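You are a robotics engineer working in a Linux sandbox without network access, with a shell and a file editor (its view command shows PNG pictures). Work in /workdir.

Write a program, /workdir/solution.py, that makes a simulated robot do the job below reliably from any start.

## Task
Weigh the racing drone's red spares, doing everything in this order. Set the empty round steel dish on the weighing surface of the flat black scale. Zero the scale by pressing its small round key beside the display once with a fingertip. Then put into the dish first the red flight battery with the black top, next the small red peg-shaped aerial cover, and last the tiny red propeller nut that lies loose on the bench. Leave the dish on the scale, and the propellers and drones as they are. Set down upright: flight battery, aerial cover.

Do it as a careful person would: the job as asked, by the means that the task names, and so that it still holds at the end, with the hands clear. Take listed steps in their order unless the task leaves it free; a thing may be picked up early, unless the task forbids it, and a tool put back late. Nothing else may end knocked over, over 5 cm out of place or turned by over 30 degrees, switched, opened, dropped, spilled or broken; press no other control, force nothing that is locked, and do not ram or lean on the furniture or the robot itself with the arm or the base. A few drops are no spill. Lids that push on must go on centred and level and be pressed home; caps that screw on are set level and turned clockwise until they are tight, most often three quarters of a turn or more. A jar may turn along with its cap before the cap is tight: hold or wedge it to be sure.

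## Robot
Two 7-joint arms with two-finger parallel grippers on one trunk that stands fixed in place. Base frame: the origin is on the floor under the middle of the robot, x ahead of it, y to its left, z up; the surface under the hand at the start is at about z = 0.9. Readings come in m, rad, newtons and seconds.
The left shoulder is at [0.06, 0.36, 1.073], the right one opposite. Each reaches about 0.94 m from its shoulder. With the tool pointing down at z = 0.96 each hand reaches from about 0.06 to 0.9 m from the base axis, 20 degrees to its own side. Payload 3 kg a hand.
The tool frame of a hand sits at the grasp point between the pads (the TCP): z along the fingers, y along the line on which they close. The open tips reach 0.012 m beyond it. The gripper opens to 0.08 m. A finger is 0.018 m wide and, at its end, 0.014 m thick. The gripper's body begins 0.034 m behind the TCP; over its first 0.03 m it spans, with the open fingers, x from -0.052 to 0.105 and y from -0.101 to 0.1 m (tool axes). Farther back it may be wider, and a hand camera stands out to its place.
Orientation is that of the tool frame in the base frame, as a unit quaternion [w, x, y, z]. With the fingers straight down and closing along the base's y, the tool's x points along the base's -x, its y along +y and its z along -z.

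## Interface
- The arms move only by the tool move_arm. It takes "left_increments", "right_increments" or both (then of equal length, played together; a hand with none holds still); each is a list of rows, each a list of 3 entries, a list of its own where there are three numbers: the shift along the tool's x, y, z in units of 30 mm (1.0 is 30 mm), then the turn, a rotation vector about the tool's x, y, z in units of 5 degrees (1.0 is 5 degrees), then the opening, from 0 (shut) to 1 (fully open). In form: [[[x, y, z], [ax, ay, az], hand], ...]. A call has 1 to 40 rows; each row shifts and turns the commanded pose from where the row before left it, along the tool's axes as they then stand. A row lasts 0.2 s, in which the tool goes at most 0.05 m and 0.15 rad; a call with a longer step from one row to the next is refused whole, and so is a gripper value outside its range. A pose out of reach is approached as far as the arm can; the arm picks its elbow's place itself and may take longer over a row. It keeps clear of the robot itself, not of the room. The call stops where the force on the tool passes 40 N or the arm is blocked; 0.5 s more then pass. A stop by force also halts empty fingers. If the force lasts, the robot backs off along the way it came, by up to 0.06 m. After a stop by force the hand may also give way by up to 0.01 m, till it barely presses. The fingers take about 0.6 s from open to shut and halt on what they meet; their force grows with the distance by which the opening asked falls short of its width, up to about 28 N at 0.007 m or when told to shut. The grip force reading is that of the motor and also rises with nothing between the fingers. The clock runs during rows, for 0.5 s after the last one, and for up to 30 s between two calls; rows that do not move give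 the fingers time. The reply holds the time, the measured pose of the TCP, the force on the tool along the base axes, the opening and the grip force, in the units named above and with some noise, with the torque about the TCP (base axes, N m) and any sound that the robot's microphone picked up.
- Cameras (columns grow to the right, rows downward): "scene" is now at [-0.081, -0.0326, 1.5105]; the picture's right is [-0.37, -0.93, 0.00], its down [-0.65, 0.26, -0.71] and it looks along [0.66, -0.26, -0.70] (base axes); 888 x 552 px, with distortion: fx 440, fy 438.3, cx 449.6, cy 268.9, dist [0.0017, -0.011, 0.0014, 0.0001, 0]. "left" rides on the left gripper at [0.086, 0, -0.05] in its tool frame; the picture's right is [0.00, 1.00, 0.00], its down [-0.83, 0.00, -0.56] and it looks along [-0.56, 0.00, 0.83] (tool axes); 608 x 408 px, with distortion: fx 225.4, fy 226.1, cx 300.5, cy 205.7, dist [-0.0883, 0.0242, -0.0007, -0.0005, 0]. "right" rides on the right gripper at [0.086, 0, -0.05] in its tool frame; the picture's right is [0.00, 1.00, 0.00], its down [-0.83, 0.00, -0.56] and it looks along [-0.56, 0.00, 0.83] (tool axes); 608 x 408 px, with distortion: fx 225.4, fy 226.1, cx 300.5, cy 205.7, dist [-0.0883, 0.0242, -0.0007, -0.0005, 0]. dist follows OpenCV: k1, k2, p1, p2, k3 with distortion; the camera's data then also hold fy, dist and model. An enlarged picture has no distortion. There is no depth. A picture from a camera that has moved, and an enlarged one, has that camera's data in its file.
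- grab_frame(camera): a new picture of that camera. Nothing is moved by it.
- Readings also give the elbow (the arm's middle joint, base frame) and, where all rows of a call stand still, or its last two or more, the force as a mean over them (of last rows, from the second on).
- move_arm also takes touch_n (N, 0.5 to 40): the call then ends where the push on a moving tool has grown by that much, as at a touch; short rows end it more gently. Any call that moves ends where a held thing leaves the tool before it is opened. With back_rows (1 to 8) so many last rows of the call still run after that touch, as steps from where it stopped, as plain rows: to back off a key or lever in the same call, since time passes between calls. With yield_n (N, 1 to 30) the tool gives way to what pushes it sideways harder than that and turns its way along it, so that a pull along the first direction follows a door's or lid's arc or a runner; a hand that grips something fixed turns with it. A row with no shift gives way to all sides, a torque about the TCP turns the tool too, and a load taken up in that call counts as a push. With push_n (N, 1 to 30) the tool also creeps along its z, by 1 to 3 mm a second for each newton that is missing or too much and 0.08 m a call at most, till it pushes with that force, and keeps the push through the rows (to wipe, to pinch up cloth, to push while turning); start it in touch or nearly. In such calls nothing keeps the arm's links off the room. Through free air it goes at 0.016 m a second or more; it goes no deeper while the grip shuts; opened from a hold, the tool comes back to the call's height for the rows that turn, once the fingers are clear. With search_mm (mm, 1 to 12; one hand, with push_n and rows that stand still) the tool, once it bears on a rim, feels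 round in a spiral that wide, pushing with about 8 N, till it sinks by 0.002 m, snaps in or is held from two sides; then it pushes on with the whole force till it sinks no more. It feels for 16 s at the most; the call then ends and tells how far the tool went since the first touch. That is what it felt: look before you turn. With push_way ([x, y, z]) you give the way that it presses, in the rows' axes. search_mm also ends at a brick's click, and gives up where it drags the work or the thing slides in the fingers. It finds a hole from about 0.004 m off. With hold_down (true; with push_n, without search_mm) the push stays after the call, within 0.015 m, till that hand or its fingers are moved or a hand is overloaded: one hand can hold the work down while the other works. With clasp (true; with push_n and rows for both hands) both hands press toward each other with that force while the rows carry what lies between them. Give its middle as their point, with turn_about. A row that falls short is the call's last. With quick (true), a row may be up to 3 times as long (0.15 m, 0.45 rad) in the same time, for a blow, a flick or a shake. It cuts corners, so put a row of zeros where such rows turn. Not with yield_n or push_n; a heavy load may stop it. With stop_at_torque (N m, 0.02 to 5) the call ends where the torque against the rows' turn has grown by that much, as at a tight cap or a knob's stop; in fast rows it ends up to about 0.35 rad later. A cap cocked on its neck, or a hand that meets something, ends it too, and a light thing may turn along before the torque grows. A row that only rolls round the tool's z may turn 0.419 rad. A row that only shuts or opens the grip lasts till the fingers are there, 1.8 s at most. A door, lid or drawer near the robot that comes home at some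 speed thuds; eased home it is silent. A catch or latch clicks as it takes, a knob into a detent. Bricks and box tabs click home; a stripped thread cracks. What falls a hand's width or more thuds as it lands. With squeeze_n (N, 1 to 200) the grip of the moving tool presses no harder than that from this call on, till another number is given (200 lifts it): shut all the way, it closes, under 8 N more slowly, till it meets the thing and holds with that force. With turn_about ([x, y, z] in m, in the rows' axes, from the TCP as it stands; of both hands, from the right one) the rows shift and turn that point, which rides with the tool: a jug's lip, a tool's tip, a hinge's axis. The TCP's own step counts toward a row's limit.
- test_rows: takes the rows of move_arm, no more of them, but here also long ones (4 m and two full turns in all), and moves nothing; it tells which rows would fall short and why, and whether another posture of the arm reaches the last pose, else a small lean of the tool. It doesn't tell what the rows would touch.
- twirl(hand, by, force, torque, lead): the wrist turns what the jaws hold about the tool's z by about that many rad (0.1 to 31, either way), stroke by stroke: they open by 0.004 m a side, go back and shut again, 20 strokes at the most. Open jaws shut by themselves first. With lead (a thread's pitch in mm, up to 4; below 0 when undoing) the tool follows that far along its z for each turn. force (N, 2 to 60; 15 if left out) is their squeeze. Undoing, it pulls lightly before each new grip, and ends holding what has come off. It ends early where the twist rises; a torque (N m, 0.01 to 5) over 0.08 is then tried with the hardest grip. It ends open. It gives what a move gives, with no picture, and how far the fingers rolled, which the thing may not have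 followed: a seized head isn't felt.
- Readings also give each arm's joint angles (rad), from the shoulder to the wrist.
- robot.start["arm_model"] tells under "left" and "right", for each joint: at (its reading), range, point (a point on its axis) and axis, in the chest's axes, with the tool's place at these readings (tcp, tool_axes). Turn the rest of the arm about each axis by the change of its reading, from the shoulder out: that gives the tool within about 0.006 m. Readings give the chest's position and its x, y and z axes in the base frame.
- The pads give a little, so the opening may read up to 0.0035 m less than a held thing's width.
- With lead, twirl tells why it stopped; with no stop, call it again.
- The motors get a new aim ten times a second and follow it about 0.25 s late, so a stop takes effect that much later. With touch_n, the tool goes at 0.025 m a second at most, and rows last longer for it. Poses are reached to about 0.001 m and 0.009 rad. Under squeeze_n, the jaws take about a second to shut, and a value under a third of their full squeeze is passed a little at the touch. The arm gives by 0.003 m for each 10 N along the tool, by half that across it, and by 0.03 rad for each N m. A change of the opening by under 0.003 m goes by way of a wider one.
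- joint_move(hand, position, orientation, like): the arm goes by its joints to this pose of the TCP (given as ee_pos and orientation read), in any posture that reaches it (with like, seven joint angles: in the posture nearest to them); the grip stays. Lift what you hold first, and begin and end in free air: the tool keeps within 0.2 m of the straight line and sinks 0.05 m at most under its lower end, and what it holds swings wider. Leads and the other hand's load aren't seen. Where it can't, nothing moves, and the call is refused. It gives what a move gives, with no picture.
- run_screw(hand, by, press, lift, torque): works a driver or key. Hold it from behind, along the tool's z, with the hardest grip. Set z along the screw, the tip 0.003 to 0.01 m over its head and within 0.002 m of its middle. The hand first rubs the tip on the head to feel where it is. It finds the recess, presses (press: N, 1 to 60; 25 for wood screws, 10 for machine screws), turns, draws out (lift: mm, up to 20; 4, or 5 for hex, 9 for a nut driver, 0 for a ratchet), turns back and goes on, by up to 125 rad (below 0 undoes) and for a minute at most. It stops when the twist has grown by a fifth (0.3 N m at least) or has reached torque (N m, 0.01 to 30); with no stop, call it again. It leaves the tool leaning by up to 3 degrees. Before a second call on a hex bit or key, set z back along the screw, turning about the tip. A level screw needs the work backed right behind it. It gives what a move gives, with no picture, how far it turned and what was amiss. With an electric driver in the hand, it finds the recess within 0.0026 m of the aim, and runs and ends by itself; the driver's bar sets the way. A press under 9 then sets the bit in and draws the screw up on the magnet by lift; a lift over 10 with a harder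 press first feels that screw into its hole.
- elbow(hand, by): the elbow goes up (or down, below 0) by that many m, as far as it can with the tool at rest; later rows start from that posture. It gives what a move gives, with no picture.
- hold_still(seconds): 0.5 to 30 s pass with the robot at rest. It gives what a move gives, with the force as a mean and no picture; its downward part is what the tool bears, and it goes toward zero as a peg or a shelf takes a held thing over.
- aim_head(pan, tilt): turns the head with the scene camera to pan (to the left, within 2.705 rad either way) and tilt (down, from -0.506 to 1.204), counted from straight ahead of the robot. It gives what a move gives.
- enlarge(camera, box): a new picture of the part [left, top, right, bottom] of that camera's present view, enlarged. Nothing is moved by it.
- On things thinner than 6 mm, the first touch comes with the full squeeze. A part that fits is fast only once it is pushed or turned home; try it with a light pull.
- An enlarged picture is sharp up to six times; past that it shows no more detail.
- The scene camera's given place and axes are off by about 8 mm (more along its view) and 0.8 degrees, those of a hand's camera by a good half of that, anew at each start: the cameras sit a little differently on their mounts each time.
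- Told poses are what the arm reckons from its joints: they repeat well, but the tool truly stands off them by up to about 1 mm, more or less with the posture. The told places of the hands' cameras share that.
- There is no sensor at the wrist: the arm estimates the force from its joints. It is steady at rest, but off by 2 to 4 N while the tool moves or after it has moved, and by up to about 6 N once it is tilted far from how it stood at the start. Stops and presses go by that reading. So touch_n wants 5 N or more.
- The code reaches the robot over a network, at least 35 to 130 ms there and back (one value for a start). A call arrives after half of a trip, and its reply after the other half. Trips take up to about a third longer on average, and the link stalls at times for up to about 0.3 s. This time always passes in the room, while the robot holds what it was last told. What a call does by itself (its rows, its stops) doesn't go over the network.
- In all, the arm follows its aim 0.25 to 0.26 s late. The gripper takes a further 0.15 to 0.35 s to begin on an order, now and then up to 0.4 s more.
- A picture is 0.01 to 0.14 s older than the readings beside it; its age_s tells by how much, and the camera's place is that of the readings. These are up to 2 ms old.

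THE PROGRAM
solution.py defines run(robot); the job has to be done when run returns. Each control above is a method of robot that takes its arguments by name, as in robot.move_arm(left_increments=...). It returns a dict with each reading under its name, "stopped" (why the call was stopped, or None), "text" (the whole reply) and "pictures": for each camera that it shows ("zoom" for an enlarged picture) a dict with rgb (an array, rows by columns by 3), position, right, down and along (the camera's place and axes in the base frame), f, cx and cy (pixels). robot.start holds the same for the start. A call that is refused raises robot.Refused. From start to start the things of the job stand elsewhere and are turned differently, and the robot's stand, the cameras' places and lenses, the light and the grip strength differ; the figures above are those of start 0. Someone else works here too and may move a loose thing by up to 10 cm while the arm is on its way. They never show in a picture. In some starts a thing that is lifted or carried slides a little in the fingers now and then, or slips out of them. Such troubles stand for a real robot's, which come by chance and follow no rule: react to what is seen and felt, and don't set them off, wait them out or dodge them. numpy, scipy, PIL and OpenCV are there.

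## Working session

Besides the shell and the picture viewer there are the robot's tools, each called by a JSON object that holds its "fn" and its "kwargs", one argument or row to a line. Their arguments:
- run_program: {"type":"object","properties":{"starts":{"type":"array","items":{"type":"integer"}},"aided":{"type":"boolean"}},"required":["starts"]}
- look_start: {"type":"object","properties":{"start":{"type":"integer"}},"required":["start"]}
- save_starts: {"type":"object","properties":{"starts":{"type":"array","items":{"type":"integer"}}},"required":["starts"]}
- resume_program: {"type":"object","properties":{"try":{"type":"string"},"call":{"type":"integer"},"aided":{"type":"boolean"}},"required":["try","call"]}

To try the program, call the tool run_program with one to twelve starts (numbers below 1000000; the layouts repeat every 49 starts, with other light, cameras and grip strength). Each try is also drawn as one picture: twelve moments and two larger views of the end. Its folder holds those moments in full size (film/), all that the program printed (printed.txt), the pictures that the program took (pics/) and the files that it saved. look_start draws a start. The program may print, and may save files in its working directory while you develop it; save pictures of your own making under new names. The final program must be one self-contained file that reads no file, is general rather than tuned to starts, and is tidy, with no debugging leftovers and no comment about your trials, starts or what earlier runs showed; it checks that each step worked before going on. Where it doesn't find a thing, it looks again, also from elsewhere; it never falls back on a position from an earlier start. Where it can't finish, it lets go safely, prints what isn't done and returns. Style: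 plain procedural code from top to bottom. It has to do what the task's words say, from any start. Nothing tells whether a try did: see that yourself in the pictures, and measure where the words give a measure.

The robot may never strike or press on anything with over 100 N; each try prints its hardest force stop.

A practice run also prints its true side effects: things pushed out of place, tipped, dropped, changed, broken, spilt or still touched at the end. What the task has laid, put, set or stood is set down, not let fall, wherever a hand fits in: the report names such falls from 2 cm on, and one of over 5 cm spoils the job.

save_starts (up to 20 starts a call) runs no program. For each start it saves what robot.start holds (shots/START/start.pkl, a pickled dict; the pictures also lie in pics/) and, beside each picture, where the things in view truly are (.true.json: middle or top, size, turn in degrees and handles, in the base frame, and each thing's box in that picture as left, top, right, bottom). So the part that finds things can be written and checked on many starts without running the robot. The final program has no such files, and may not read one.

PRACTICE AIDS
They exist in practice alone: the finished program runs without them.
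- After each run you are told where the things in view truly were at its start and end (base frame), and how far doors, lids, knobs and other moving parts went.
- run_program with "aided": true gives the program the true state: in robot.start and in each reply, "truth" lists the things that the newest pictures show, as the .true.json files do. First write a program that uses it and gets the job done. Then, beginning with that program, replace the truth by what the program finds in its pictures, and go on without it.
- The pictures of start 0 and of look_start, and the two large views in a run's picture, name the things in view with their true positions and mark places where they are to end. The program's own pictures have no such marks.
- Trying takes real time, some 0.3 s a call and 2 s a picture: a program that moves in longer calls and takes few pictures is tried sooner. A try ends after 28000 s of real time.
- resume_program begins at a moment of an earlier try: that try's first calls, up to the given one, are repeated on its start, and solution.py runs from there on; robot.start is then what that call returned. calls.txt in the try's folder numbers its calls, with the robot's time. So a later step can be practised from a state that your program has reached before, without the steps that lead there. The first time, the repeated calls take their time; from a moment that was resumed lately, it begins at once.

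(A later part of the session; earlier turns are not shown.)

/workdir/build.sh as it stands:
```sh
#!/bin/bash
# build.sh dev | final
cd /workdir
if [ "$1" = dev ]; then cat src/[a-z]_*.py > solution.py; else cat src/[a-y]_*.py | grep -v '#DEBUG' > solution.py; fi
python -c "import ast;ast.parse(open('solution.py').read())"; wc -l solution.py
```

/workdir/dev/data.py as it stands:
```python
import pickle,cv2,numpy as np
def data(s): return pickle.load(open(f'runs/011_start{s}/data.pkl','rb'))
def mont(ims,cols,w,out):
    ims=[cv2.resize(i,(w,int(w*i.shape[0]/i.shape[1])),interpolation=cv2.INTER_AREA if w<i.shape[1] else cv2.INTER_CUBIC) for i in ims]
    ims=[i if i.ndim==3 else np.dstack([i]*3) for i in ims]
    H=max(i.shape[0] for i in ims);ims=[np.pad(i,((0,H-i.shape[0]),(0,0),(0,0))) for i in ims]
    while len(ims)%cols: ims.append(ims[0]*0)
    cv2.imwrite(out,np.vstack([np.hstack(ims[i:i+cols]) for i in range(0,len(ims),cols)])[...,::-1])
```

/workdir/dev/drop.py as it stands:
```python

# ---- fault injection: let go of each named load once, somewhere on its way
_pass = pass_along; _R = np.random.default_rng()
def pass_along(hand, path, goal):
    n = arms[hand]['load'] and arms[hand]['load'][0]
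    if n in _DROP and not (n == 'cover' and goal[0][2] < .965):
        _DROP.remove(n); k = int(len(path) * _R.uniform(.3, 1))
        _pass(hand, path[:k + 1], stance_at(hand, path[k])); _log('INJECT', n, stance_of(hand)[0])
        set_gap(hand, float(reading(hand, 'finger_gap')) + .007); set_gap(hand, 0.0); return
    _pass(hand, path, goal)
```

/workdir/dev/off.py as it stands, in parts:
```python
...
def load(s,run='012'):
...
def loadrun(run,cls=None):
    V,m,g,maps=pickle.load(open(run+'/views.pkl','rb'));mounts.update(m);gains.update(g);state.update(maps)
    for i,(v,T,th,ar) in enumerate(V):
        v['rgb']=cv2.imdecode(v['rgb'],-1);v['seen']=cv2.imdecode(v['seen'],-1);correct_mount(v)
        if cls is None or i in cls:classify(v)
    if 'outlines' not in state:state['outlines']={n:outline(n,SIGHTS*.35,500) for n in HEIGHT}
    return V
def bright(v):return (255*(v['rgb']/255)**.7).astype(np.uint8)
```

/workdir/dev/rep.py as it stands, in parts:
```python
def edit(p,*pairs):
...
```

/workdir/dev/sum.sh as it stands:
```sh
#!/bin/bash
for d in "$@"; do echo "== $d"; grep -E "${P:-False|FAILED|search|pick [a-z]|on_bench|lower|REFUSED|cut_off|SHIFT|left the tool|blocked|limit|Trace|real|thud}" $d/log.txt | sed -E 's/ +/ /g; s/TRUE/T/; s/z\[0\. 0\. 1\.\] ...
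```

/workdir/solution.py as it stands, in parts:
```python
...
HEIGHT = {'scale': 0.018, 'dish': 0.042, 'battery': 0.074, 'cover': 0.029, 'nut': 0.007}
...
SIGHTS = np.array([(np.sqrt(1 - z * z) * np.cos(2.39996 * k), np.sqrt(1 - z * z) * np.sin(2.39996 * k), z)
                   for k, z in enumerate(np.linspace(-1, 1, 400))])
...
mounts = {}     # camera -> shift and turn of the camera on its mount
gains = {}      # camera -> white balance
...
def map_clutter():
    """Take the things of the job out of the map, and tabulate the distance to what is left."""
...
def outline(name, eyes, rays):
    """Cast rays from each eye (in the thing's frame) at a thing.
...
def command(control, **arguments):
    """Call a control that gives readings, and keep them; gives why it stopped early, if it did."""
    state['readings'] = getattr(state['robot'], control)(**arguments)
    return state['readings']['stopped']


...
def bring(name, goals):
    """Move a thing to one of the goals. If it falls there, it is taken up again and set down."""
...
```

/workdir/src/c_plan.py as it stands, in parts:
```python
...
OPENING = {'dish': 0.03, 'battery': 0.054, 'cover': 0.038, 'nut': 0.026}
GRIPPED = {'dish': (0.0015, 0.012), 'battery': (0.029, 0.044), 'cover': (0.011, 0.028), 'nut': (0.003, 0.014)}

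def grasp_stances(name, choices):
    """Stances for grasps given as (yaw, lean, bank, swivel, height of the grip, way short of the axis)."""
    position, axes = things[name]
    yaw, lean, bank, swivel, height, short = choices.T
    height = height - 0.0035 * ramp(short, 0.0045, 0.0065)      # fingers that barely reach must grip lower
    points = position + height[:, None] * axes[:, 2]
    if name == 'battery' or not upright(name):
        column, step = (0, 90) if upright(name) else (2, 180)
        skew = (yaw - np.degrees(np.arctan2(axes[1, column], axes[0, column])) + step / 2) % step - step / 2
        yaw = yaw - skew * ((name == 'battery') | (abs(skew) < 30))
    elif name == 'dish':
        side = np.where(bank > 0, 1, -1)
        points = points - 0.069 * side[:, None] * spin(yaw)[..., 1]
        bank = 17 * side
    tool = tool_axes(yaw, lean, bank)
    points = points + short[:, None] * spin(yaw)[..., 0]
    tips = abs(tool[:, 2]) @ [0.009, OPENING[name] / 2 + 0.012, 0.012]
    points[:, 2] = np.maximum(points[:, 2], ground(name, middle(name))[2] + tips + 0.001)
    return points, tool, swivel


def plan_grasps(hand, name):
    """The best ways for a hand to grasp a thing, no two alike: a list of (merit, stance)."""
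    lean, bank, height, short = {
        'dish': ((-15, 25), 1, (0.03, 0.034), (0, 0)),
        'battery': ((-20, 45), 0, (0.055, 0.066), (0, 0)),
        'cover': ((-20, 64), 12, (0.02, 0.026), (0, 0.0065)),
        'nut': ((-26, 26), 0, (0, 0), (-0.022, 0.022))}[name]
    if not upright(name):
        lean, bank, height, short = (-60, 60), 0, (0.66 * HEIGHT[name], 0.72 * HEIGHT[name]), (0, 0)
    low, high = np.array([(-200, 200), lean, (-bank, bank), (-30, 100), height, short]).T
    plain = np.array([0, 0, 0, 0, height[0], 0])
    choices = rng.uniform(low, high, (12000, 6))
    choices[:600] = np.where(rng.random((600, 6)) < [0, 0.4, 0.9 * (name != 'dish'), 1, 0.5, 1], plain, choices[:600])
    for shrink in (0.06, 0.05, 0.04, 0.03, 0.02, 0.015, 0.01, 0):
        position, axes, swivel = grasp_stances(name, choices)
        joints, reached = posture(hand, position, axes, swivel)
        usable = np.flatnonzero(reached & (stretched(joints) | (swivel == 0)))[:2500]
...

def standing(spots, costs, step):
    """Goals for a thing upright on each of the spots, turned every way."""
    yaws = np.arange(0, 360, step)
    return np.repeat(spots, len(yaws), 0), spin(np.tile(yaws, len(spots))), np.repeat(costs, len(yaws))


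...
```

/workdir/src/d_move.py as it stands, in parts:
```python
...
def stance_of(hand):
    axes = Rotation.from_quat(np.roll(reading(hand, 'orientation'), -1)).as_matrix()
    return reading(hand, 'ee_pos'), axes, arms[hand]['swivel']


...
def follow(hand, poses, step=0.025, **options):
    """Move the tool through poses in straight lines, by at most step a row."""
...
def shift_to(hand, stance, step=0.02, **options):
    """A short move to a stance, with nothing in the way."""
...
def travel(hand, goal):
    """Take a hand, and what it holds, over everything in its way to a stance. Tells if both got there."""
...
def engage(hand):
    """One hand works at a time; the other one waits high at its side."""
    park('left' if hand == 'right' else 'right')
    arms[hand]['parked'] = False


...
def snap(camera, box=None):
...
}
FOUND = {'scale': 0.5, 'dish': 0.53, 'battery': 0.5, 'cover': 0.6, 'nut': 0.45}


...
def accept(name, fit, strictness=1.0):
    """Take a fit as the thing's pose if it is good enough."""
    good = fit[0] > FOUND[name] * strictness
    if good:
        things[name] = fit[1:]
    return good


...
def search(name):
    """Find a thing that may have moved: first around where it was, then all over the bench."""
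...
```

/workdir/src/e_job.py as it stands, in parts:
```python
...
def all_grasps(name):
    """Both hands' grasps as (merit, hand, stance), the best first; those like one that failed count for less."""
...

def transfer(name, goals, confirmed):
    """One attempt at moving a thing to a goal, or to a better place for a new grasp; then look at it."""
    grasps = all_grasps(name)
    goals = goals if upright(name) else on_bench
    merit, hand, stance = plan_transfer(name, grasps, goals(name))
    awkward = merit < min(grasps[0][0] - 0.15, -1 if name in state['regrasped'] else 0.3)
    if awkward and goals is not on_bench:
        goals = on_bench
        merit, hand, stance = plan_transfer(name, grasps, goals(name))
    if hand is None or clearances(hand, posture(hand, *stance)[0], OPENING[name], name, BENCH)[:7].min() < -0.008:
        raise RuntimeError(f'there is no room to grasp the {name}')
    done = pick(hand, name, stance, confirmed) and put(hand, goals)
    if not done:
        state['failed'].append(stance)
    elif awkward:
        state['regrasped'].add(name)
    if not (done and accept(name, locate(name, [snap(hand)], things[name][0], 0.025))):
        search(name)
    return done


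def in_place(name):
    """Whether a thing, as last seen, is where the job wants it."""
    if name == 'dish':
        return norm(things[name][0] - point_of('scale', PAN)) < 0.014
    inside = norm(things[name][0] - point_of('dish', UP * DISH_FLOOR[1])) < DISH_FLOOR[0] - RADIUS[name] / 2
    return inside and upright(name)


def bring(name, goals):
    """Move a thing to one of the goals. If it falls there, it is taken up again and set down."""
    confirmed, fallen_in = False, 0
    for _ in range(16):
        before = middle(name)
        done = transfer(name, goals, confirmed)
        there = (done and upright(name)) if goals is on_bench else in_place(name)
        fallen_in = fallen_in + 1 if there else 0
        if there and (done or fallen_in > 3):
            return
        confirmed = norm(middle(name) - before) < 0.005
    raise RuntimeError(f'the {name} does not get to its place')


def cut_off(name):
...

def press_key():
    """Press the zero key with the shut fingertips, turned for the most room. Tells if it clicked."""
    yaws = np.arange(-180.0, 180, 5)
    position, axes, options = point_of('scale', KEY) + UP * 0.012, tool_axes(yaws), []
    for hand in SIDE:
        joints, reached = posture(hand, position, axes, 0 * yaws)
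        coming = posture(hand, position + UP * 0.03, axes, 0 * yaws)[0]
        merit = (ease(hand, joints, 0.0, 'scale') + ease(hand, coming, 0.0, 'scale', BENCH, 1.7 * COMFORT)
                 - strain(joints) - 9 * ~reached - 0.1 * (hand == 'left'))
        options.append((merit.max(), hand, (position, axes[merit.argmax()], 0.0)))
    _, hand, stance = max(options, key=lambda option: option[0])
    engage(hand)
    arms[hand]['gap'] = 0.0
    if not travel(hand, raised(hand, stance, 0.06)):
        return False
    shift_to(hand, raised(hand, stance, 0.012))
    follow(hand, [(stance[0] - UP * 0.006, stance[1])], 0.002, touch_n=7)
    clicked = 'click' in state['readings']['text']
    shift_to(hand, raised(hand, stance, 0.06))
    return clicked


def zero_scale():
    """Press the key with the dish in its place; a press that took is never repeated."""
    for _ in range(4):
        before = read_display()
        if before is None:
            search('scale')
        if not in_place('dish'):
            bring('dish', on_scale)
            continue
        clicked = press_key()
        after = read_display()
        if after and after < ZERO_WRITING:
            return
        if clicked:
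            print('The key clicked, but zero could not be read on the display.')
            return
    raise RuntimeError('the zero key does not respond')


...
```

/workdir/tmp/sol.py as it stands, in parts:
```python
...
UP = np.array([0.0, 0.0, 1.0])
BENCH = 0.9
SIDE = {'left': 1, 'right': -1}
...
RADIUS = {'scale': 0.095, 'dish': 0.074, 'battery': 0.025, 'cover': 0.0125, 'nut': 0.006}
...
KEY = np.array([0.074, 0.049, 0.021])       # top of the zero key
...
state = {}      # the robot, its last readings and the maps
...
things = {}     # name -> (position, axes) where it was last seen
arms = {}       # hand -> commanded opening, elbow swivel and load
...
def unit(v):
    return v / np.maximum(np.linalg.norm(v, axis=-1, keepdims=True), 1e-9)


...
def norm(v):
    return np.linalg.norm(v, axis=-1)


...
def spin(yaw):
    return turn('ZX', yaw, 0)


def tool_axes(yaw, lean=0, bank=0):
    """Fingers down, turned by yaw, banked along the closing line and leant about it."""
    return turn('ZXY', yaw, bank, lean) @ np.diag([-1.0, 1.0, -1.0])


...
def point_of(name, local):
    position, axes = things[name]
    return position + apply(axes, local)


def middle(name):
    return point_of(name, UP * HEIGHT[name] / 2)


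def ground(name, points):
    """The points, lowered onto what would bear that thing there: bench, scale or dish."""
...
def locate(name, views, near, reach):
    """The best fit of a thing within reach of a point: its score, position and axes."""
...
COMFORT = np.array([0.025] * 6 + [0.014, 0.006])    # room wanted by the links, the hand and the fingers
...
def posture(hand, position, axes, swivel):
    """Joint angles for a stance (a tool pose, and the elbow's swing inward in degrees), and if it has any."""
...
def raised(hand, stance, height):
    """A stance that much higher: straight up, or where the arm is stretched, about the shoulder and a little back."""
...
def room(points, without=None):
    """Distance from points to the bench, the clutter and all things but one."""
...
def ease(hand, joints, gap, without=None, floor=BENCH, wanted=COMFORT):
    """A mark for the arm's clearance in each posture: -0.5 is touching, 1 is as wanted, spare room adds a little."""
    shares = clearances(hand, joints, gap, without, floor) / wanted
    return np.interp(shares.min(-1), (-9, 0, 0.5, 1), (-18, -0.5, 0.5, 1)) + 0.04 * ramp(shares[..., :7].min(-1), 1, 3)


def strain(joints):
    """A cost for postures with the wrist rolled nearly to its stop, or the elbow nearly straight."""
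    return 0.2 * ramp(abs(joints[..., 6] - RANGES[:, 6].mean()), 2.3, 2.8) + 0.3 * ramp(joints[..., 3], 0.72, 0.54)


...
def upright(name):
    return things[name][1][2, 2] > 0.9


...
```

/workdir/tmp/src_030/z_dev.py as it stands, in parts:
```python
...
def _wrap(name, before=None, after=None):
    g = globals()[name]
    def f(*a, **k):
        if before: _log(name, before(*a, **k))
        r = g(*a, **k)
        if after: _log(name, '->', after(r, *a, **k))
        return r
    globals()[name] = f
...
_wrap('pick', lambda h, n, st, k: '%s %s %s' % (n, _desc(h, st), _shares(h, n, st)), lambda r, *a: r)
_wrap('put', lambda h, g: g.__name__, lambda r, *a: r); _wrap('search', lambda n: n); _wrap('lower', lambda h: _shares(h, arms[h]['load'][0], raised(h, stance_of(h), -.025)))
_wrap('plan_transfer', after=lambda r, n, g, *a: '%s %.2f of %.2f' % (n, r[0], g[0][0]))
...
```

View /workdir/tmp/map.png

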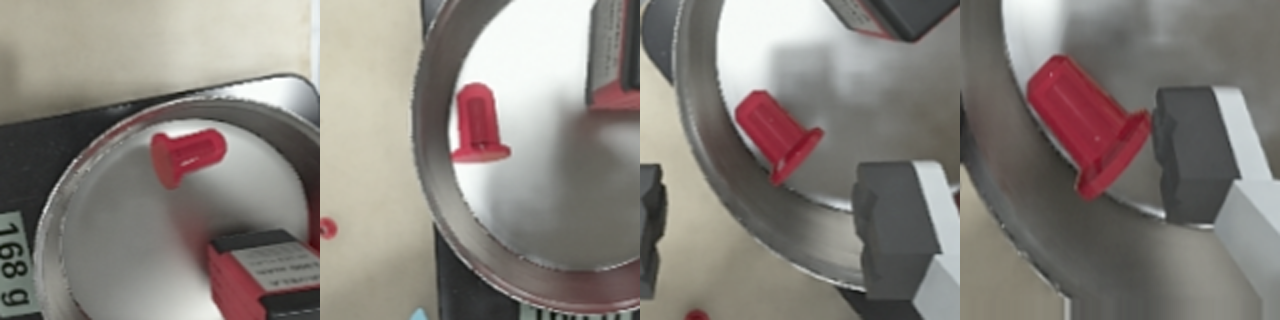

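```bash
cd /workdir && cat > tmp/e.py <<'E'
import sys;sys.path.insert(0,'dev')
from rep import edit
edit('d_move.py',
"FOUND = {'scale': 0.5, 'dish': 0.53, 'battery': 0.5, 'cover': 0.6, 'nut': 0.45}\n",
"""# The least score of a fit on the bench, and on the scale, against which dark things stand out less.
FOUND = {'scale': (0.5, 0.5), 'dish': (0.53, 0.45), 'battery': (0.5, 0.38), 'cover': (0.6, 0.55), 'nut': (0.45, 0.45)}
""",
"    good = fit[0] > FOUND[name] * strictness\n",
"    good = fit[0] > 0 and fit[0] > strictness * FOUND[name][int(fit[1][2] > BENCH + 0.01 + RADIUS[name] * (fit[2][2, 2] < 0.9))]\n")
edit('d_move.py',
"    good = fit[0] > 0 and fit[0] > strictness * FOUND[name][int(fit[1][2] > BENCH + 0.01 + RADIUS[name] * (fit[2][2, 2] < 0.9))]\n",
"    good = fit[0] > 0 and fit[0] > strictness * FOUND[name][int(ground(name, fit[1])[2] > BENCH)]\n")
edit('e_job.py',
('def press_key():','def zero_scale('),'''def press_key():
    """Press the zero key. Tells if it clicked."""
    hand = touch('scale', point_of('scale', KEY), 7)
    clicked = 'click' in state['readings']['text']
    if hand:
        shift_to(hand, raised(hand, stance_of(hand), 0.06))
    return clicked


''',
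'def transfer(name, goals, confirmed):','''def touch(name, point, force):
    """Bring shut fingertips, turned for the most room, down on a point of a thing. Gives the hand that got there."""
    yaws = np.arange(-180.0, 180, 5)
    position, axes, options = point + UP * 0.012, tool_axes(yaws), []
    for hand in SIDE:
        joints, reached = posture(hand, position, axes, 0 * yaws)
        coming = posture(hand, position + UP * 0.03, axes, 0 * yaws)[0]
        merit = (ease(hand, joints, 0.0, name) + ease(hand, coming, 0.0, name, BENCH, 1.7 * COMFORT)
                 - strain(joints) - 9 * ~reached - 0.1 * (hand == 'left'))
        options.append((merit.max(), hand, (position, axes[merit.argmax()], 0.0)))
    merit, hand, stance = max(options, key=lambda option: option[0])
    engage(hand)
    arms[hand]['gap'] = 0.0
    if merit < -1 or not travel(hand, raised(hand, stance, 0.06)):
        return None
    shift_to(hand, raised(hand, stance, 0.012))
    follow(hand, [(stance[0] - UP * 0.006, stance[1])], 0.002, touch_n=force)
    return hand


def nudge(name):
    """Draw a thing that lies against something toward open space, with the fingertips on its top."""
    ways = spin(np.arange(0, 360, 15))[..., 0]
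    top = 2 * middle(name) - ground(name, middle(name))
    way = unit(room(top + (RADIUS[name] + 0.008) * ways, name) @ ways)
    hand = touch(name, top - 0.005 * way, 5)
    if hand:
        position, axes, _ = stance_of(hand)
        follow(hand, [(position + 0.025 * way + UP * height, axes) for height in (0, 0.004)], 0.002)
        shift_to(hand, raised(hand, stance_of(hand), 0.06))
        search(name)


def transfer(name, goals, confirmed):''',
"    if not (done and accept(name, locate(name, [snap(hand)], things[name][0], 0.025))):",
"    if not (done and accept(name, locate(name, [snap(hand)], things[name][0], 0.025)) and upright(name)):",
'''        confirmed = norm(middle(name) - before) < 0.005
''','''        confirmed = norm(middle(name) - before) < 0.005
        if confirmed and not upright(name):
            nudge(name)
''')
edit('z_dev.py',"_wrap('search', lambda n: n);","_wrap('search', lambda n: n); _wrap('nudge', lambda n: n);")
E
python tmp/e.py && sed -i 's/|search|/|search|nudge|INJECT|/' dev/sum.sh && grep -n "held thing\|#21[0-9]" runs/031_start39/log.txt | head -5 | cut -c1-120; cat dev/drop.py >/dev/null; ls dev
```

```text
198:  327    #210 m r [0.4844, -0.0308, 0.9936] y-12 l26 b-0 s0 sw8 q4 1.93 gap 0.0229 F [-0.4, -0.5, 0.8] 
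200:  329    #211 m r [0.4845, -0.0309, 0.9933] y-13 l26 b0 s0 sw8 q4 1.93 gap 0.0299 F [-0.8, -1.0, 0.1] 
201:  331    #212 m r [0.4844, -0.0308, 0.9934] y-13 l26 b0 s0 sw8 q4 1.93 gap 0.0 F [-0.9, -1.0, 0.3] 
206:  338    #213 m r [0.4655, -0.0307, 1.0877] y-180 l15 b0 s0 sw-5 q4 2.28 gap 0.0 F [0.0, -1.3, -0.4] 
210:  344    #216 m r [0.4883, -0.0113, 1.0877] y80 l15 b-0 s0 sw3 q4 1.84 gap 0.0 F [-0.3, -0.6, -1.0] 
calib.py
cam.py
carve.py
carve2.py
d1.py
d2.py
d3.py
d4.py
data.py
drop.py
grips.py
kin.py
lib0.py
lib1.py
m1.py
m10.py
m11.py
m12.py
m13.py
m14.py
m15.py
m2.py
m3.py
m4.py
m5.py
m6.py
m7.py
m8.py
m9.py
map.py
mont.py
motor.py
off.py
post.py
rep.py
sum.sh
summ.py
t1.py
t2.py
t3.py
t4.py
t5.py
t6.py
t7.py
t8.py
v1.py
v2.py
x_nut.py
x_nut2.py
x_nut3.py
```

```bash
cd /workdir && sed -n '209,214p' runs/031_start39/calls.txt | cut -c1-150; cat > dev/resume.py <<'E'
# usage: resume.py RUN VIEW names...   appends a harness that restores the state as of that view
import pickle,sys,base64,zlib
V,m,g,maps=pickle.load(open('runs/'+sys.argv[1]+'/views.pkl','rb'));v,T,th,ar=V[int(sys.argv[2])]
blob=base64.b64encode(zlib.compress(pickle.dumps((m,g,maps,th,{h:a[1] for h,a in ar.items()})))).decode()
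open('solution.py','a').write('''
import base64,zlib
def _run(robot):
    m,g,maps,th,ar=pickle.loads(zlib.decompress(base64.b64decode(%r)))
    state.update(robot=robot, readings=robot.start, regrasped={'cover'}, failed=[], outlines={name: outline(name, 0.35 * SIGHTS, 500) for name in HEIGHT}, **maps)
    mounts.update(m);gains.update(g);things.update(th);arms.update(ar);command('hold_still',seconds=.5);state['head']=snap('scene');map_clutter()
    names=%r;search(names[0])
    for n in names:bring(n,on_scale if n=='dish' else in_dish)
'''%(blob,sys.argv[3:]))
E
./build.sh dev && python dev/resume.py 031_start39 57 cover
```

```text
209 321.4 s move_arm
210 327.1 s move_arm
211 328.6 s move_arm
212 331.2 s move_arm
213 338.5 s move_arm
214 339.6 s hold_still
1475 solution.py
```

{"fn": "resume_program", "kwargs": {
  "try": "031_start39",
  "call": 212,
  "aided": true
}}

```text
start 39: the program ran to its end; ended at 1359 s after 489 calls; force stops 0; side effects: aerial mount tipped; picture: runs/032_start39/film.png
truly, at the start (base frame, m): steel parts dish middle [0.47, -0.27, 0.921], turned -90.0 degrees; kitchen scale pan top [0.432, 0.01, 0.918], turned 90.0 degrees; kitchen scale tare button middle [0.524, 0.059, 0.919], slid to -0.0 (shut 0.0, open 0.002); flight battery middle [0.602, -0.282, 0.939], turned -49.0 degrees; dish top [0.47, -0.27, 0.914], turned -90.0 degrees; aerial cover middle [0.927, -0.026, 0.914], turned -90.0 degrees; propeller nut middle [0.477, -0.126, 0.903], turned -90.0 degrees; propeller nut middle [0.599, -0.375, 0.993], turned -90.0 degrees; large clockwise propeller middle [0.617, -0.383, 0.986], turned -22.0 degrees; survey drone front left motor middle [0.599, -0.375, 0.976], turned to 0.0 degrees (shut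 0.0, open 360.0); propeller nut middle [0.35, 0.233, 1.072], turned -90.0 degrees; research drone front right motor middle [0.35, 0.233, 1.054], turned to -0.0 degrees (shut 0.0, open 360.0); propeller nut middle [0.521, 0.152, 1.072], turned -90.0 degrees; research drone rear right motor middle [0.521, 0.152, 1.054], turned to -0.0 degrees (shut 0.0, open 360.0); large anticlockwise propeller middle [0.372, -0.403, 0.986], turned -150.0 degrees; survey drone front right motor middle [0.389, -0.392, 0.976], turned to 0.0 degrees (shut 0.0, open 360.0)
truly, at the end (base frame, m): steel parts dish middle [0.43, 0.004, 0.939], turned -69.0 degrees; kitchen scale pan top [0.432, 0.01, 0.918], turned 90.0 degrees; kitchen scale tare button middle [0.524, 0.059, 0.919], slid to -0.0 (shut 0.0, open 0.002); flight battery middle [0.403, 0.03, 0.971], turned -17.0 degrees; dish top [0.43, 0.004, 0.932], turned -69.0 degrees; aerial cover middle [0.415, -0.016, 0.941], turned 69.0 degrees; propeller nut middle [0.477, -0.126, 0.903], turned -90.0 degrees; kitchen scale middle [0.45, 0.01, 0.909], turned 90.0 degrees; research drone rear right motor middle [0.521, 0.152, 1.054], turned to -0.0 degrees (shut 0.0, open 360.0); propeller nut middle [0.521, 0.152, 1.072], turned -90.0 degrees; medium clockwise propeller middle [0.606, -0.084, 0.904], turned 44.0 degrees; research drone front right motor middle [0.35, 0.233, 1.054], turned to -0.0 degrees (shut 0.0, open 360.0); propeller nut middle [0.35, 0.233, 1.072], turned -90.0 degrees; medium anticlockwise propeller middle [0.683, 0.014, 0.904], turned -105.0 degrees; propeller nut middle [0.389, -0.392, 0.993], turned -90.0 degrees; large anticlockwise propeller middle [0.372, -0.403, 0.986], turned -150.0 degrees
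truly, parts that move: kitchen scale tare button slides from 0 (shut) to 2 (open) mm: -0 at the start, -0 to 1.5 on the way, -0 at the end; survey drone front left motor turns from 0 (shut) to 360 (open) degrees: 0 at the start, 0 to 0 on the way, 0 at the end; research drone front right motor turns from 0 (shut) to 360 (open) degrees: -0 at the start, -0 to -0 on the way, -0 at the end; research drone rear right motor turns from 0 (shut) to 360 (open) degrees: -0 at the start, -0 to -0 on the way, -0 at the end; survey drone front right motor turns from 0 (shut) to 360 (open) degrees: 0 at the start, 0 to 0 on the way, 0 at the end; second research drone front right motor turns from 0 (shut) to 360 (open) degrees: -0 at the start, -0 to -0 on the way, -0 at the end; far racing drone front left motor turns from 0 (shut) to 360 (open) degrees: -0 at the start, -0 to -0 on the way, -0 at the end; second research drone rear right motor turns from 0 (shut) to 360 (open) degrees: -0 at the start, -0 to -0 on the way, -0 at the end
Traceback (most recent call last):
  File "solution.py", line 1469, in run
    try: _run(_Robot(robot))
         ~~~~^^^^^^^^^^^^^^^
  File "solution.py", line 1483, in _run
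    for n in names:bring(n,on_scale if n=='dish' else in_dish)
                   ~~~~~^^^^^^^^^^^^^^^^^^^^^^^^^^^^^^^^^^^^^^
  File "solution.py", line 1300, in bring
    raise RuntimeError(f'the {name} does not get to its place')
RuntimeError: the cover does not get to its place
```

```bash
cd /workdir && P='pick cover|nudge|SHIFT|pick ->' dev/sum.sh runs/032_start39 | head -42; awk '/nudge/{f++} f==1' runs/032_start39/log.txt | head -12 | sed -E 's/ +/ /g' | cut -c1-140
```

```text
== runs/032_start39
 354 pick cover r [0.42, -0.0406, 0.948] y-39 l39 b0 s0 [188 271 252 205 88 48 7 -1]
 369 pick -> False
 389 nudge cover
 404 SHIFT aerial cover [0.426, -0.04, 0.942] [0.426, -0.033, 0.942] 101
 432 pick cover l [0.422, -0.0302, 0.9469] y-99 l15 b0 s0 [167 213 190 179 181 51 6 3]
 450 pick -> False
 469 pick cover l [0.4169, -0.0279, 0.9468] y-108 l14 b0 s0 [168 216 192 178 181 48 8 4]
 488 pick -> False
 506 pick cover l [0.4116, -0.0268, 0.9469] y-115 l15 b0 s0 [169 217 195 180 178 48 6 3]
 518 pick -> False
 538 nudge cover
 548 SHIFT flight battery [0.401, 0.027, 0.971] [0.403, 0.034, 0.971] 0
 548 SHIFT aerial cover [0.416, -0.028, 0.942] [0.42, -0.021, 0.942] 102
 572 pick cover r [0.4157, -0.0199, 0.9474] y-102 l21 b0 s0 [186 266 290 185 118 51 11 3]
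 591 SHIFT aerial cover [0.42, -0.021, 0.942] [0.416, -0.023, 0.942] 102
 598 pick -> False
 622 pick cover r [0.4086, -0.0221, 0.9479] y-104 l45 b0 s0 [186 266 292 198 82 42 4 0]
 634 SHIFT steel parts dish [0.431, 0.009, 0.939] [0.428, 0.009, 0.944] 8
 634 SHIFT flight battery [0.403, 0.034, 0.971] [0.394, 0.031, 0.974] 8
 634 SHIFT aerial cover [0.413, -0.022, 0.942] [0.409, -0.023, 0.943] 109
 638 SHIFT steel parts dish [0.428, 0.009, 0.944] [0.431, 0.007, 0.939] 0
 638 SHIFT flight battery [0.393, 0.031, 0.973] [0.403, 0.032, 0.971] 0
 639 pick -> False
 665 nudge cover
 680 SHIFT aerial cover [0.41, -0.024, 0.942] [0.421, -0.031, 0.942] 101
 704 pick cover l [0.4169, -0.0306, 0.9457] y-108 l5 b0 s0 [170 219 189 170 165 39 5 3]
 722 pick -> False
 740 pick cover l [0.4132, -0.0237, 0.9477] y-112 l25 b0 s0 [166 211 197 191 110 57 14 2]
 759 pick -> False
 778 nudge cover
 818 pick cover l [0.4099, -0.0229, 0.9469] y-114 l15 b-0 s0 [169 218 195 179 178 45 5 2]
 842 pick -> False
 861 nudge cover
 876 SHIFT aerial cover [0.411, -0.021, 0.942] [0.413, -0.032, 0.942] 101
 899 pick cover l [0.4094, -0.031, 0.9457] y-116 l4 b0 s0 [170 221 191 172 162 39 2 1]
 924 pick -> False
 944 nudge cover
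 956 SHIFT aerial cover [0.41, -0.03, 0.942] [0.415, -0.025, 0.942] 101
 979 pick cover l [0.4118, -0.022, 0.947] y-110 l15 b0 s0 [169 217 194 179 178 46 6 3]
 998 pick -> False
 1018 nudge cover
 389 nudge cover
 389 route -> None z 1.33 [181 265 279 234 203 166 80 39] 
 395 #32 m r [0.4173, -0.4504, 1.3286] y50 l-0 b-0 s0 sw-47 q4 1.89 gap 0.038 F [0.0, -0.1, -1.1] 
 395 travel -> ok
 395 route -> None z 1.33 [163 228 208 145 103 80 38 20] 
 401 #33 m l [0.4257, -0.0448, 1.0228] y-100 l0 b-0 s0 sw-0 q4 2.14 gap 0.0 F [1.4, -1.1, 0.1] 
 401 travel -> ok
 402 #34 m l [0.426, -0.045, 0.9768] y-100 l0 b-0 s0 sw-1 q4 2.19 gap 0.0 F [1.1, -1.1, 0.9] 
 404 #35 m l [0.426, -0.0452, 0.9694] y-100 l0 b-0 s0 sw-1 q4 2.20 gap 0.0 F [1.6, -1.7, 2.1] stopped in row 7 (left hand): the force on the
 404 SHIFT aerial cover [0.426, -0.04, 0.942] [0.426, -0.033, 0.942] 101
 408 #36 m l [0.4279, -0.0205, 0.9729] y-100 l0 b-0 s0 sw-0 q4 2.25 gap 0.0 F [1.3, -1.4, -0.1] 
 409 #37 m l [0.4277, -0.0199, 1.0328] y-100 l0 b0 s0 sw0 q4 2.19 gap 0.0 F [1.2, -0.7, 0.2] 
```

```bash
cd /workdir && grep -E '^ +(44[3-9]|450|48[1-8]|51[2-8]|59[0-8]|71[5-9]|72[0-2]) ' runs/032_start39/log.txt | grep -vE 'route|snap' | sed -E 's/ +/ /g; s/ sw.* gap/ gap/' | cut -c1-140;  python - <<'E'
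import sys;sys.path.insert(0,'dev')
from off import *
import re
L=open('runs/032_start39/log.txt').read()
S=[(int(m[1]),int(m[2])) for m in re.finditer(r'(\d+) snap -> view (\d+)',L)]
ids=[max(s for s in S if s[0]<t)[1] for t in (450,488,598,722)]
V=loadrun('runs/032_start39',ids)
cv2.imwrite('tmp/map.png',np.hstack([cv2.resize(cv2.getRectSubPix(bright(V[i][0]),(220,220),(300,220)),(320,320),interpolation=2) for i in ids])[...,::-1])
E
```

```text
 443 #52 m l [0.422, -0.0299, 0.9787] y-99 l15 b0 s0 gap 0.038 F [1.2, -0.9, 0.8] 
 444 accept -> cover True 0.46 [ 0.427 -0.03 0.942] z[-1. -0.2 -0.2] yaw 9 TRUE [0.426, -0.029, 0.942] yaw 100.0 tilt 101 foot 0.923
 446 #55 m l [0.422, -0.0287, 0.9467] y-100 l15 b0 s0 gap 0.038 F [1.7, -1.6, 2.3] 
 448 #56 m l [0.422, -0.0287, 0.9467] y-100 l15 b0 s0 gap 0.0304 F [1.7, -1.5, 2.3] 
 449 #57 m l [0.422, -0.0287, 0.9467] y-100 l15 b0 s0 gap 0.0384 F [1.5, -1.5, 2.1] 
 450 #58 m l [0.4225, -0.0288, 0.9785] y-99 l14 b0 s0 gap 0.0384 F [1.6, 0.1, -0.7] 
 450 pick -> False
 450 search cover
 481 accept -> cover True 0.43 [ 0.422 -0.029 0.942] z[-1. 0.1 -0.2] yaw -8 TRUE [0.421, -0.028, 0.942] yaw 89.0 tilt 101 foot 0.921
 483 #75 m l [0.4171, -0.0266, 0.9465] y-108 l14 b-0 s0 gap 0.0384 F [2.3, -0.9, 1.1] 
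 486 #76 m l [0.4172, -0.0266, 0.9466] y-108 l14 b-0 s0 gap 0.0302 F [2.5, -1.0, 0.8] 
 487 #77 m l [0.4172, -0.0267, 0.9466] y-108 l14 b-0 s0 gap 0.0382 F [2.4, -1.1, 0.7] 
 488 #78 m l [0.4171, -0.0278, 0.9789] y-107 l14 b0 s0 gap 0.0382 F [1.8, -0.1, -0.4] 
 488 pick -> False
 488 search cover
 513 #89 m l [0.4105, -0.0272, 1.0281] y-115 l15 b0 s0 gap 0.0382 F [1.7, -1.6, 1.3] 
 513 travel -> ok
 514 accept -> cover True 0.67 [ 0.416 -0.028 0.942] z[-0.9 0.3 -0.2] yaw -20 TRUE [0.416, -0.028, 0.942] yaw 92.0 tilt 101 foot 0.922
 517 #92 m l [0.4123, -0.0269, 0.979] y-115 l15 b0 s0 gap 0.0382 F [1.4, -1.3, 1.8] 
 518 accept -> cover False 0.39 [ 0.417 -0.029 0.942] z[-0.9 0.3 -0.2] yaw -17 TRUE [0.416, -0.028, 0.942] yaw 92.0 tilt 101 foot 0.922
 518 pick -> False
 518 search cover
 590 #124 m r [0.4147, -0.0209, 0.9801] y-102 l21 b-0 s0 gap 0.038 F [-1.6, -0.7, -0.4] 
 591 accept -> cover True 0.63 [ 0.419 -0.022 0.942] z[-0.9 0.4 -0.2] yaw -25 TRUE [0.42, -0.021, 0.942] yaw 75.0 tilt 102 foot 0.921
 591 SHIFT aerial cover [0.42, -0.021, 0.942] [0.416, -0.023, 0.942] 102
 594 #127 m r [0.4148, -0.0211, 0.9475] y-102 l21 b-0 s0 gap 0.038 F [0.1, 0.7, 1.8] 
 595 #128 m r [0.4144, -0.0211, 0.947] y-102 l21 b0 s0 gap 0.0308 F [-0.5, -0.1, -0.6] 
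 596 #129 m r [0.4147, -0.0211, 0.9474] y-102 l21 b0 s0 gap 0.0377 F [0.3, 0.7, 1.0] 
 598 #130 m r [0.4144, -0.0213, 0.9792] y-102 l21 b0 s0 gap 0.0378 F [-1.5, 0.1, -1.8] 
 598 pick -> False
 598 search cover
 715 #181 m l [0.4167, -0.0295, 0.9773] y-108 l5 b-0 s0 gap 0.038 F [0.6, -1.2, 2.0] 
 716 accept -> cover True 0.55 [ 0.421 -0.031 0.942] z[-1. 0.2 -0.2] yaw -10 TRUE [0.421, -0.031, 0.942] yaw 85.0 tilt 101 foot 0.921
 718 #184 m l [0.4163, -0.0292, 0.9455] y-108 l5 b0 s0 gap 0.038 F [0.7, -0.8, 0.7] 
 720 #185 m l [0.4164, -0.0293, 0.9454] y-108 l5 b0 s0 gap 0.0305 F [0.5, -0.7, 0.6] 
 721 #186 m l [0.4164, -0.0293, 0.9454] y-108 l5 b0 s0 gap 0.0385 F [0.5, -0.8, 0.5] 
 722 #187 m l [0.4171, -0.0287, 0.9775] y-108 l5 b-0 s0 gap 0.0385 F [0.7, -1.5, -0.4] 
 722 pick -> False
 722 search cover
```

View /workdir/tmp/map.png

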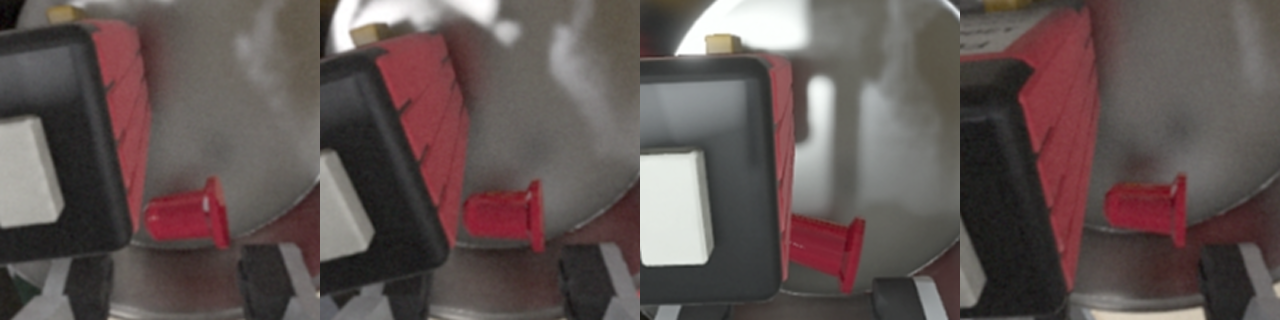

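```bash
cd /workdir && cat > tmp/e.py <<'E'
import sys;sys.path.insert(0,'dev')
from rep import edit
edit('c_plan.py',"'cover': (0.011, 0.028)","'cover': (0.011, 0.034)",
('    points = position + height[:, None] * axes[:, 2]',"    elif name == 'dish':\n        side"),'''    if name == 'battery' or not upright(name):
        column, step = (0, 90) if upright(name) else (2, 180)
        skew = (yaw - np.degrees(np.arctan2(axes[1, column], axes[0, column])) + step / 2) % step - step / 2
        square = (name == 'battery') | (abs(skew) < 30)
        yaw, height = yaw - skew * square, np.where(square, height, HEIGHT[name] / 2)
    points = position + height[:, None] * axes[:, 2]
''',"    elif name == 'dish':\n        side","    if name == 'dish':\n        side",
"(0.66 * HEIGHT[name], 0.72 * HEIGHT[name]), (0, 0)","(0.66 * HEIGHT[name], 0.72 * HEIGHT[name]), (-0.004, 0.004)")
edit('e_job.py',
('def press_key():','def zero_scale('),'''def press_key():
    """Press the zero key. Tells if it clicked."""
    _, hand, stance = plan_touch('scale', point_of('scale', KEY))
    clicked = touch(hand, stance, 7) and 'click' in state['readings']['text']
    shift_to(hand, raised(hand, stance_of(hand), 0.06))
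    return clicked


''',
('def touch(name','def transfer('),'''def touch(hand, stance, force):
    """Bring the shut fingertips down to a stance and on till they feel that force. Tells if the hand got there."""
    engage(hand)
    arms[hand]['gap'] = 0.0
    if not travel(hand, raised(hand, stance, 0.06)):
        return False
    shift_to(hand, raised(hand, stance, 0.012))
    follow(hand, [(stance[0] - UP * 0.006, stance[1])], 0.002, touch_n=force)
    return True


def nudge(name):
    """Draw a thing that lies against something toward open space, with the fingertips on its top."""
    ways = spin(np.arange(0, 360, 15))[..., 0]
    top = 2 * middle(name) - ground(name, middle(name))
    stroke = 0.025 * unit(room(top + (RADIUS[name] + 0.008) * ways, name) @ ways)
    merit, hand, stance = plan_touch(name, top - 0.2 * stroke, stroke)
    if merit > 0.3 and touch(hand, stance, 5):
        position, axes, _ = stance_of(hand)
        follow(hand, [(position + stroke + UP * height, axes) for height in (0, 0.004)], 0.002)
        shift_to(hand, raised(hand, stance_of(hand), 0.06))
        search(name)


''',
'''        if confirmed and not upright(name):
''','''        if not upright(name) and (confirmed or all_grasps(name)[0][0] < -0.5):
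''')
edit('c_plan.py','def standing(spots','''def plan_touch(name, point, stroke=0):
    """The roomiest way to put shut fingertips on a point of a thing and make a stroke: merit, hand, stance."""
    yaws = np.arange(-180.0, 180, 5)
    position, axes, options = point + UP * 0.012, tool_axes(yaws), []
    for hand in SIDE:
        joints, reached = posture(hand, position, axes, 0 * yaws)
        before, after = (posture(hand, position + shift, axes, 0 * yaws)[0] for shift in (UP * 0.03, stroke))
        merit = (np.minimum(ease(hand, joints, 0.0, name), ease(hand, after, 0.0, name)) - strain(joints)
                 + ease(hand, before, 0.0, name, BENCH, 1.7 * COMFORT) - 9 * ~reached - 0.1 * (hand == 'left'))
        options.append((merit.max(), hand, (position, axes[merit.argmax()], 0.0)))
    return max(options, key=lambda option: option[0])


def standing(spots''')
E
python tmp/e.py && ./build.sh dev && python dev/resume.py 031_start39 57 cover
```

```text
1479 solution.py
```

{"fn": "resume_program", "kwargs": {
  "try": "031_start39",
  "call": 212,
  "aided": true
}}

```text
start 39: the program ran to its end; ended at 660 s after 161 calls; force stops 0; side effects: none; picture: runs/033_start39/film.png
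truly, at the start (base frame, m): steel parts dish middle [0.47, -0.27, 0.921], turned -90.0 degrees; kitchen scale pan top [0.432, 0.01, 0.918], turned 90.0 degrees; kitchen scale tare button middle [0.524, 0.059, 0.919], slid to -0.0 (shut 0.0, open 0.002); flight battery middle [0.602, -0.282, 0.939], turned -49.0 degrees; dish top [0.47, -0.27, 0.914], turned -90.0 degrees; aerial cover middle [0.927, -0.026, 0.914], turned -90.0 degrees; propeller nut middle [0.477, -0.126, 0.903], turned -90.0 degrees; propeller nut middle [0.599, -0.375, 0.993], turned -90.0 degrees; large clockwise propeller middle [0.617, -0.383, 0.986], turned -22.0 degrees; survey drone front left motor middle [0.599, -0.375, 0.976], turned to 0.0 degrees (shut 0.0, open 360.0); propeller nut middle [0.35, 0.233, 1.072], turned -90.0 degrees; research drone front right motor middle [0.35, 0.233, 1.054], turned to -0.0 degrees (shut 0.0, open 360.0); propeller nut middle [0.521, 0.152, 1.072], turned -90.0 degrees; research drone rear right motor middle [0.521, 0.152, 1.054], turned to -0.0 degrees (shut 0.0, open 360.0); large anticlockwise propeller middle [0.372, -0.403, 0.986], turned -150.0 degrees; survey drone front right motor middle [0.389, -0.392, 0.976], turned to 0.0 degrees (shut 0.0, open 360.0)
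truly, at the end (base frame, m): steel parts dish middle [0.431, 0.01, 0.939], turned -64.0 degrees; kitchen scale pan top [0.432, 0.01, 0.918], turned 90.0 degrees; kitchen scale tare button middle [0.524, 0.059, 0.919], slid to -0.0 (shut 0.0, open 0.002); flight battery middle [0.4, 0.027, 0.971], turned 0.0 degrees; dish top [0.431, 0.01, 0.932], turned -64.0 degrees; aerial cover middle [0.454, -0.017, 0.946], turned 156.0 degrees; propeller nut middle [0.477, -0.126, 0.903], turned -90.0 degrees; kitchen scale middle [0.45, 0.01, 0.909], turned 90.0 degrees; research drone rear right motor middle [0.521, 0.152, 1.054], turned to -0.0 degrees (shut 0.0, open 360.0); propeller nut middle [0.521, 0.152, 1.072], turned -90.0 degrees; medium clockwise propeller middle [0.606, -0.084, 0.904], turned 44.0 degrees; propeller nut middle [0.48, 0.462, 1.072], turned -90.0 degrees; medium anticlockwise propeller middle [0.683, 0.014, 0.904], turned -105.0 degrees; research drone front right motor middle [0.35, 0.233, 1.054], turned to -0.0 degrees (shut 0.0, open 360.0); propeller nut middle [0.35, 0.233, 1.072], turned -90.0 degrees; research drone front left motor middle [0.48, 0.462, 1.054], turned to -0.0 degrees (shut 0.0, open 360.0)
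truly, parts that move: kitchen scale tare button slides from 0 (shut) to 2 (open) mm: -0 at the start, -0 to -0 on the way, -0 at the end; survey drone front left motor turns from 0 (shut) to 360 (open) degrees: 0 at the start, 0 to 0 on the way, 0 at the end; research drone front right motor turns from 0 (shut) to 360 (open) degrees: -0 at the start, -0 to -0 on the way, -0 at the end; research drone rear right motor turns from 0 (shut) to 360 (open) degrees: -0 at the start, -0 to -0 on the way, -0 at the end; survey drone front right motor turns from 0 (shut) to 360 (open) degrees: 0 at the start, 0 to 0 on the way, 0 at the end; research drone front left motor turns from 0 (shut) to 360 (open) degrees: -0 at the start, -0 to -0 on the way, -0 at the end; far racing drone front right motor turns from 0 (shut) to 360 (open) degrees: -0 at the start, -0 to -0 on the way, -0 at the end
```

```bash
cd /workdir && P='pick cover|nudge|SHIFT|pick ->|put |Trace' dev/sum.sh runs/033_start39 | head -42
```

```text
== runs/033_start39
 354 pick cover r [0.4263, -0.0401, 0.948] y-28 l36 b0 s0 [188 272 245 189 92 52 9 -1]
 370 pick -> False
 391 nudge cover
 402 SHIFT aerial cover [0.426, -0.04, 0.942] [0.428, -0.033, 0.942] 101
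 423 pick cover l [0.4288, -0.03, 0.9471] y-90 l17 b0 s0 [164 209 187 180 179 55 7 3]
 447 pick -> True
 447 put on_bench
 465 put -> True
 489 pick cover r [0.4286, -0.203, 0.9149] y81 l15 b0 s0 [186 266 263 119 94 63 25 6]
 517 pick -> True
 517 put on_bench
 531 put -> True
 549 nudge cover
 580 pick cover r [0.4275, -0.206, 0.915] y97 l-16 b0 s0 [185 265 259 123 81 53 24 6]
 602 pick -> True
 602 put on_bench
 619 put -> True
 620 pick cover r [0.4601, -0.231, 0.92] y-3 l25 b0 s0 [187 269 212 150 75 56 42 6]
 641 pick -> True
 641 put in_dish
 658 put -> True
```

```bash
cd /workdir && sed -i 's/if not upright(name) and (confirmed or all_grasps/if not done and not upright(name) and (confirmed or all_grasps/' src/e_job.py && ./build.sh dev && (echo "_DROP = ['dish','battery']"; cat dev/drop.py) >> solution.py
```

```text
1479 solution.py
```

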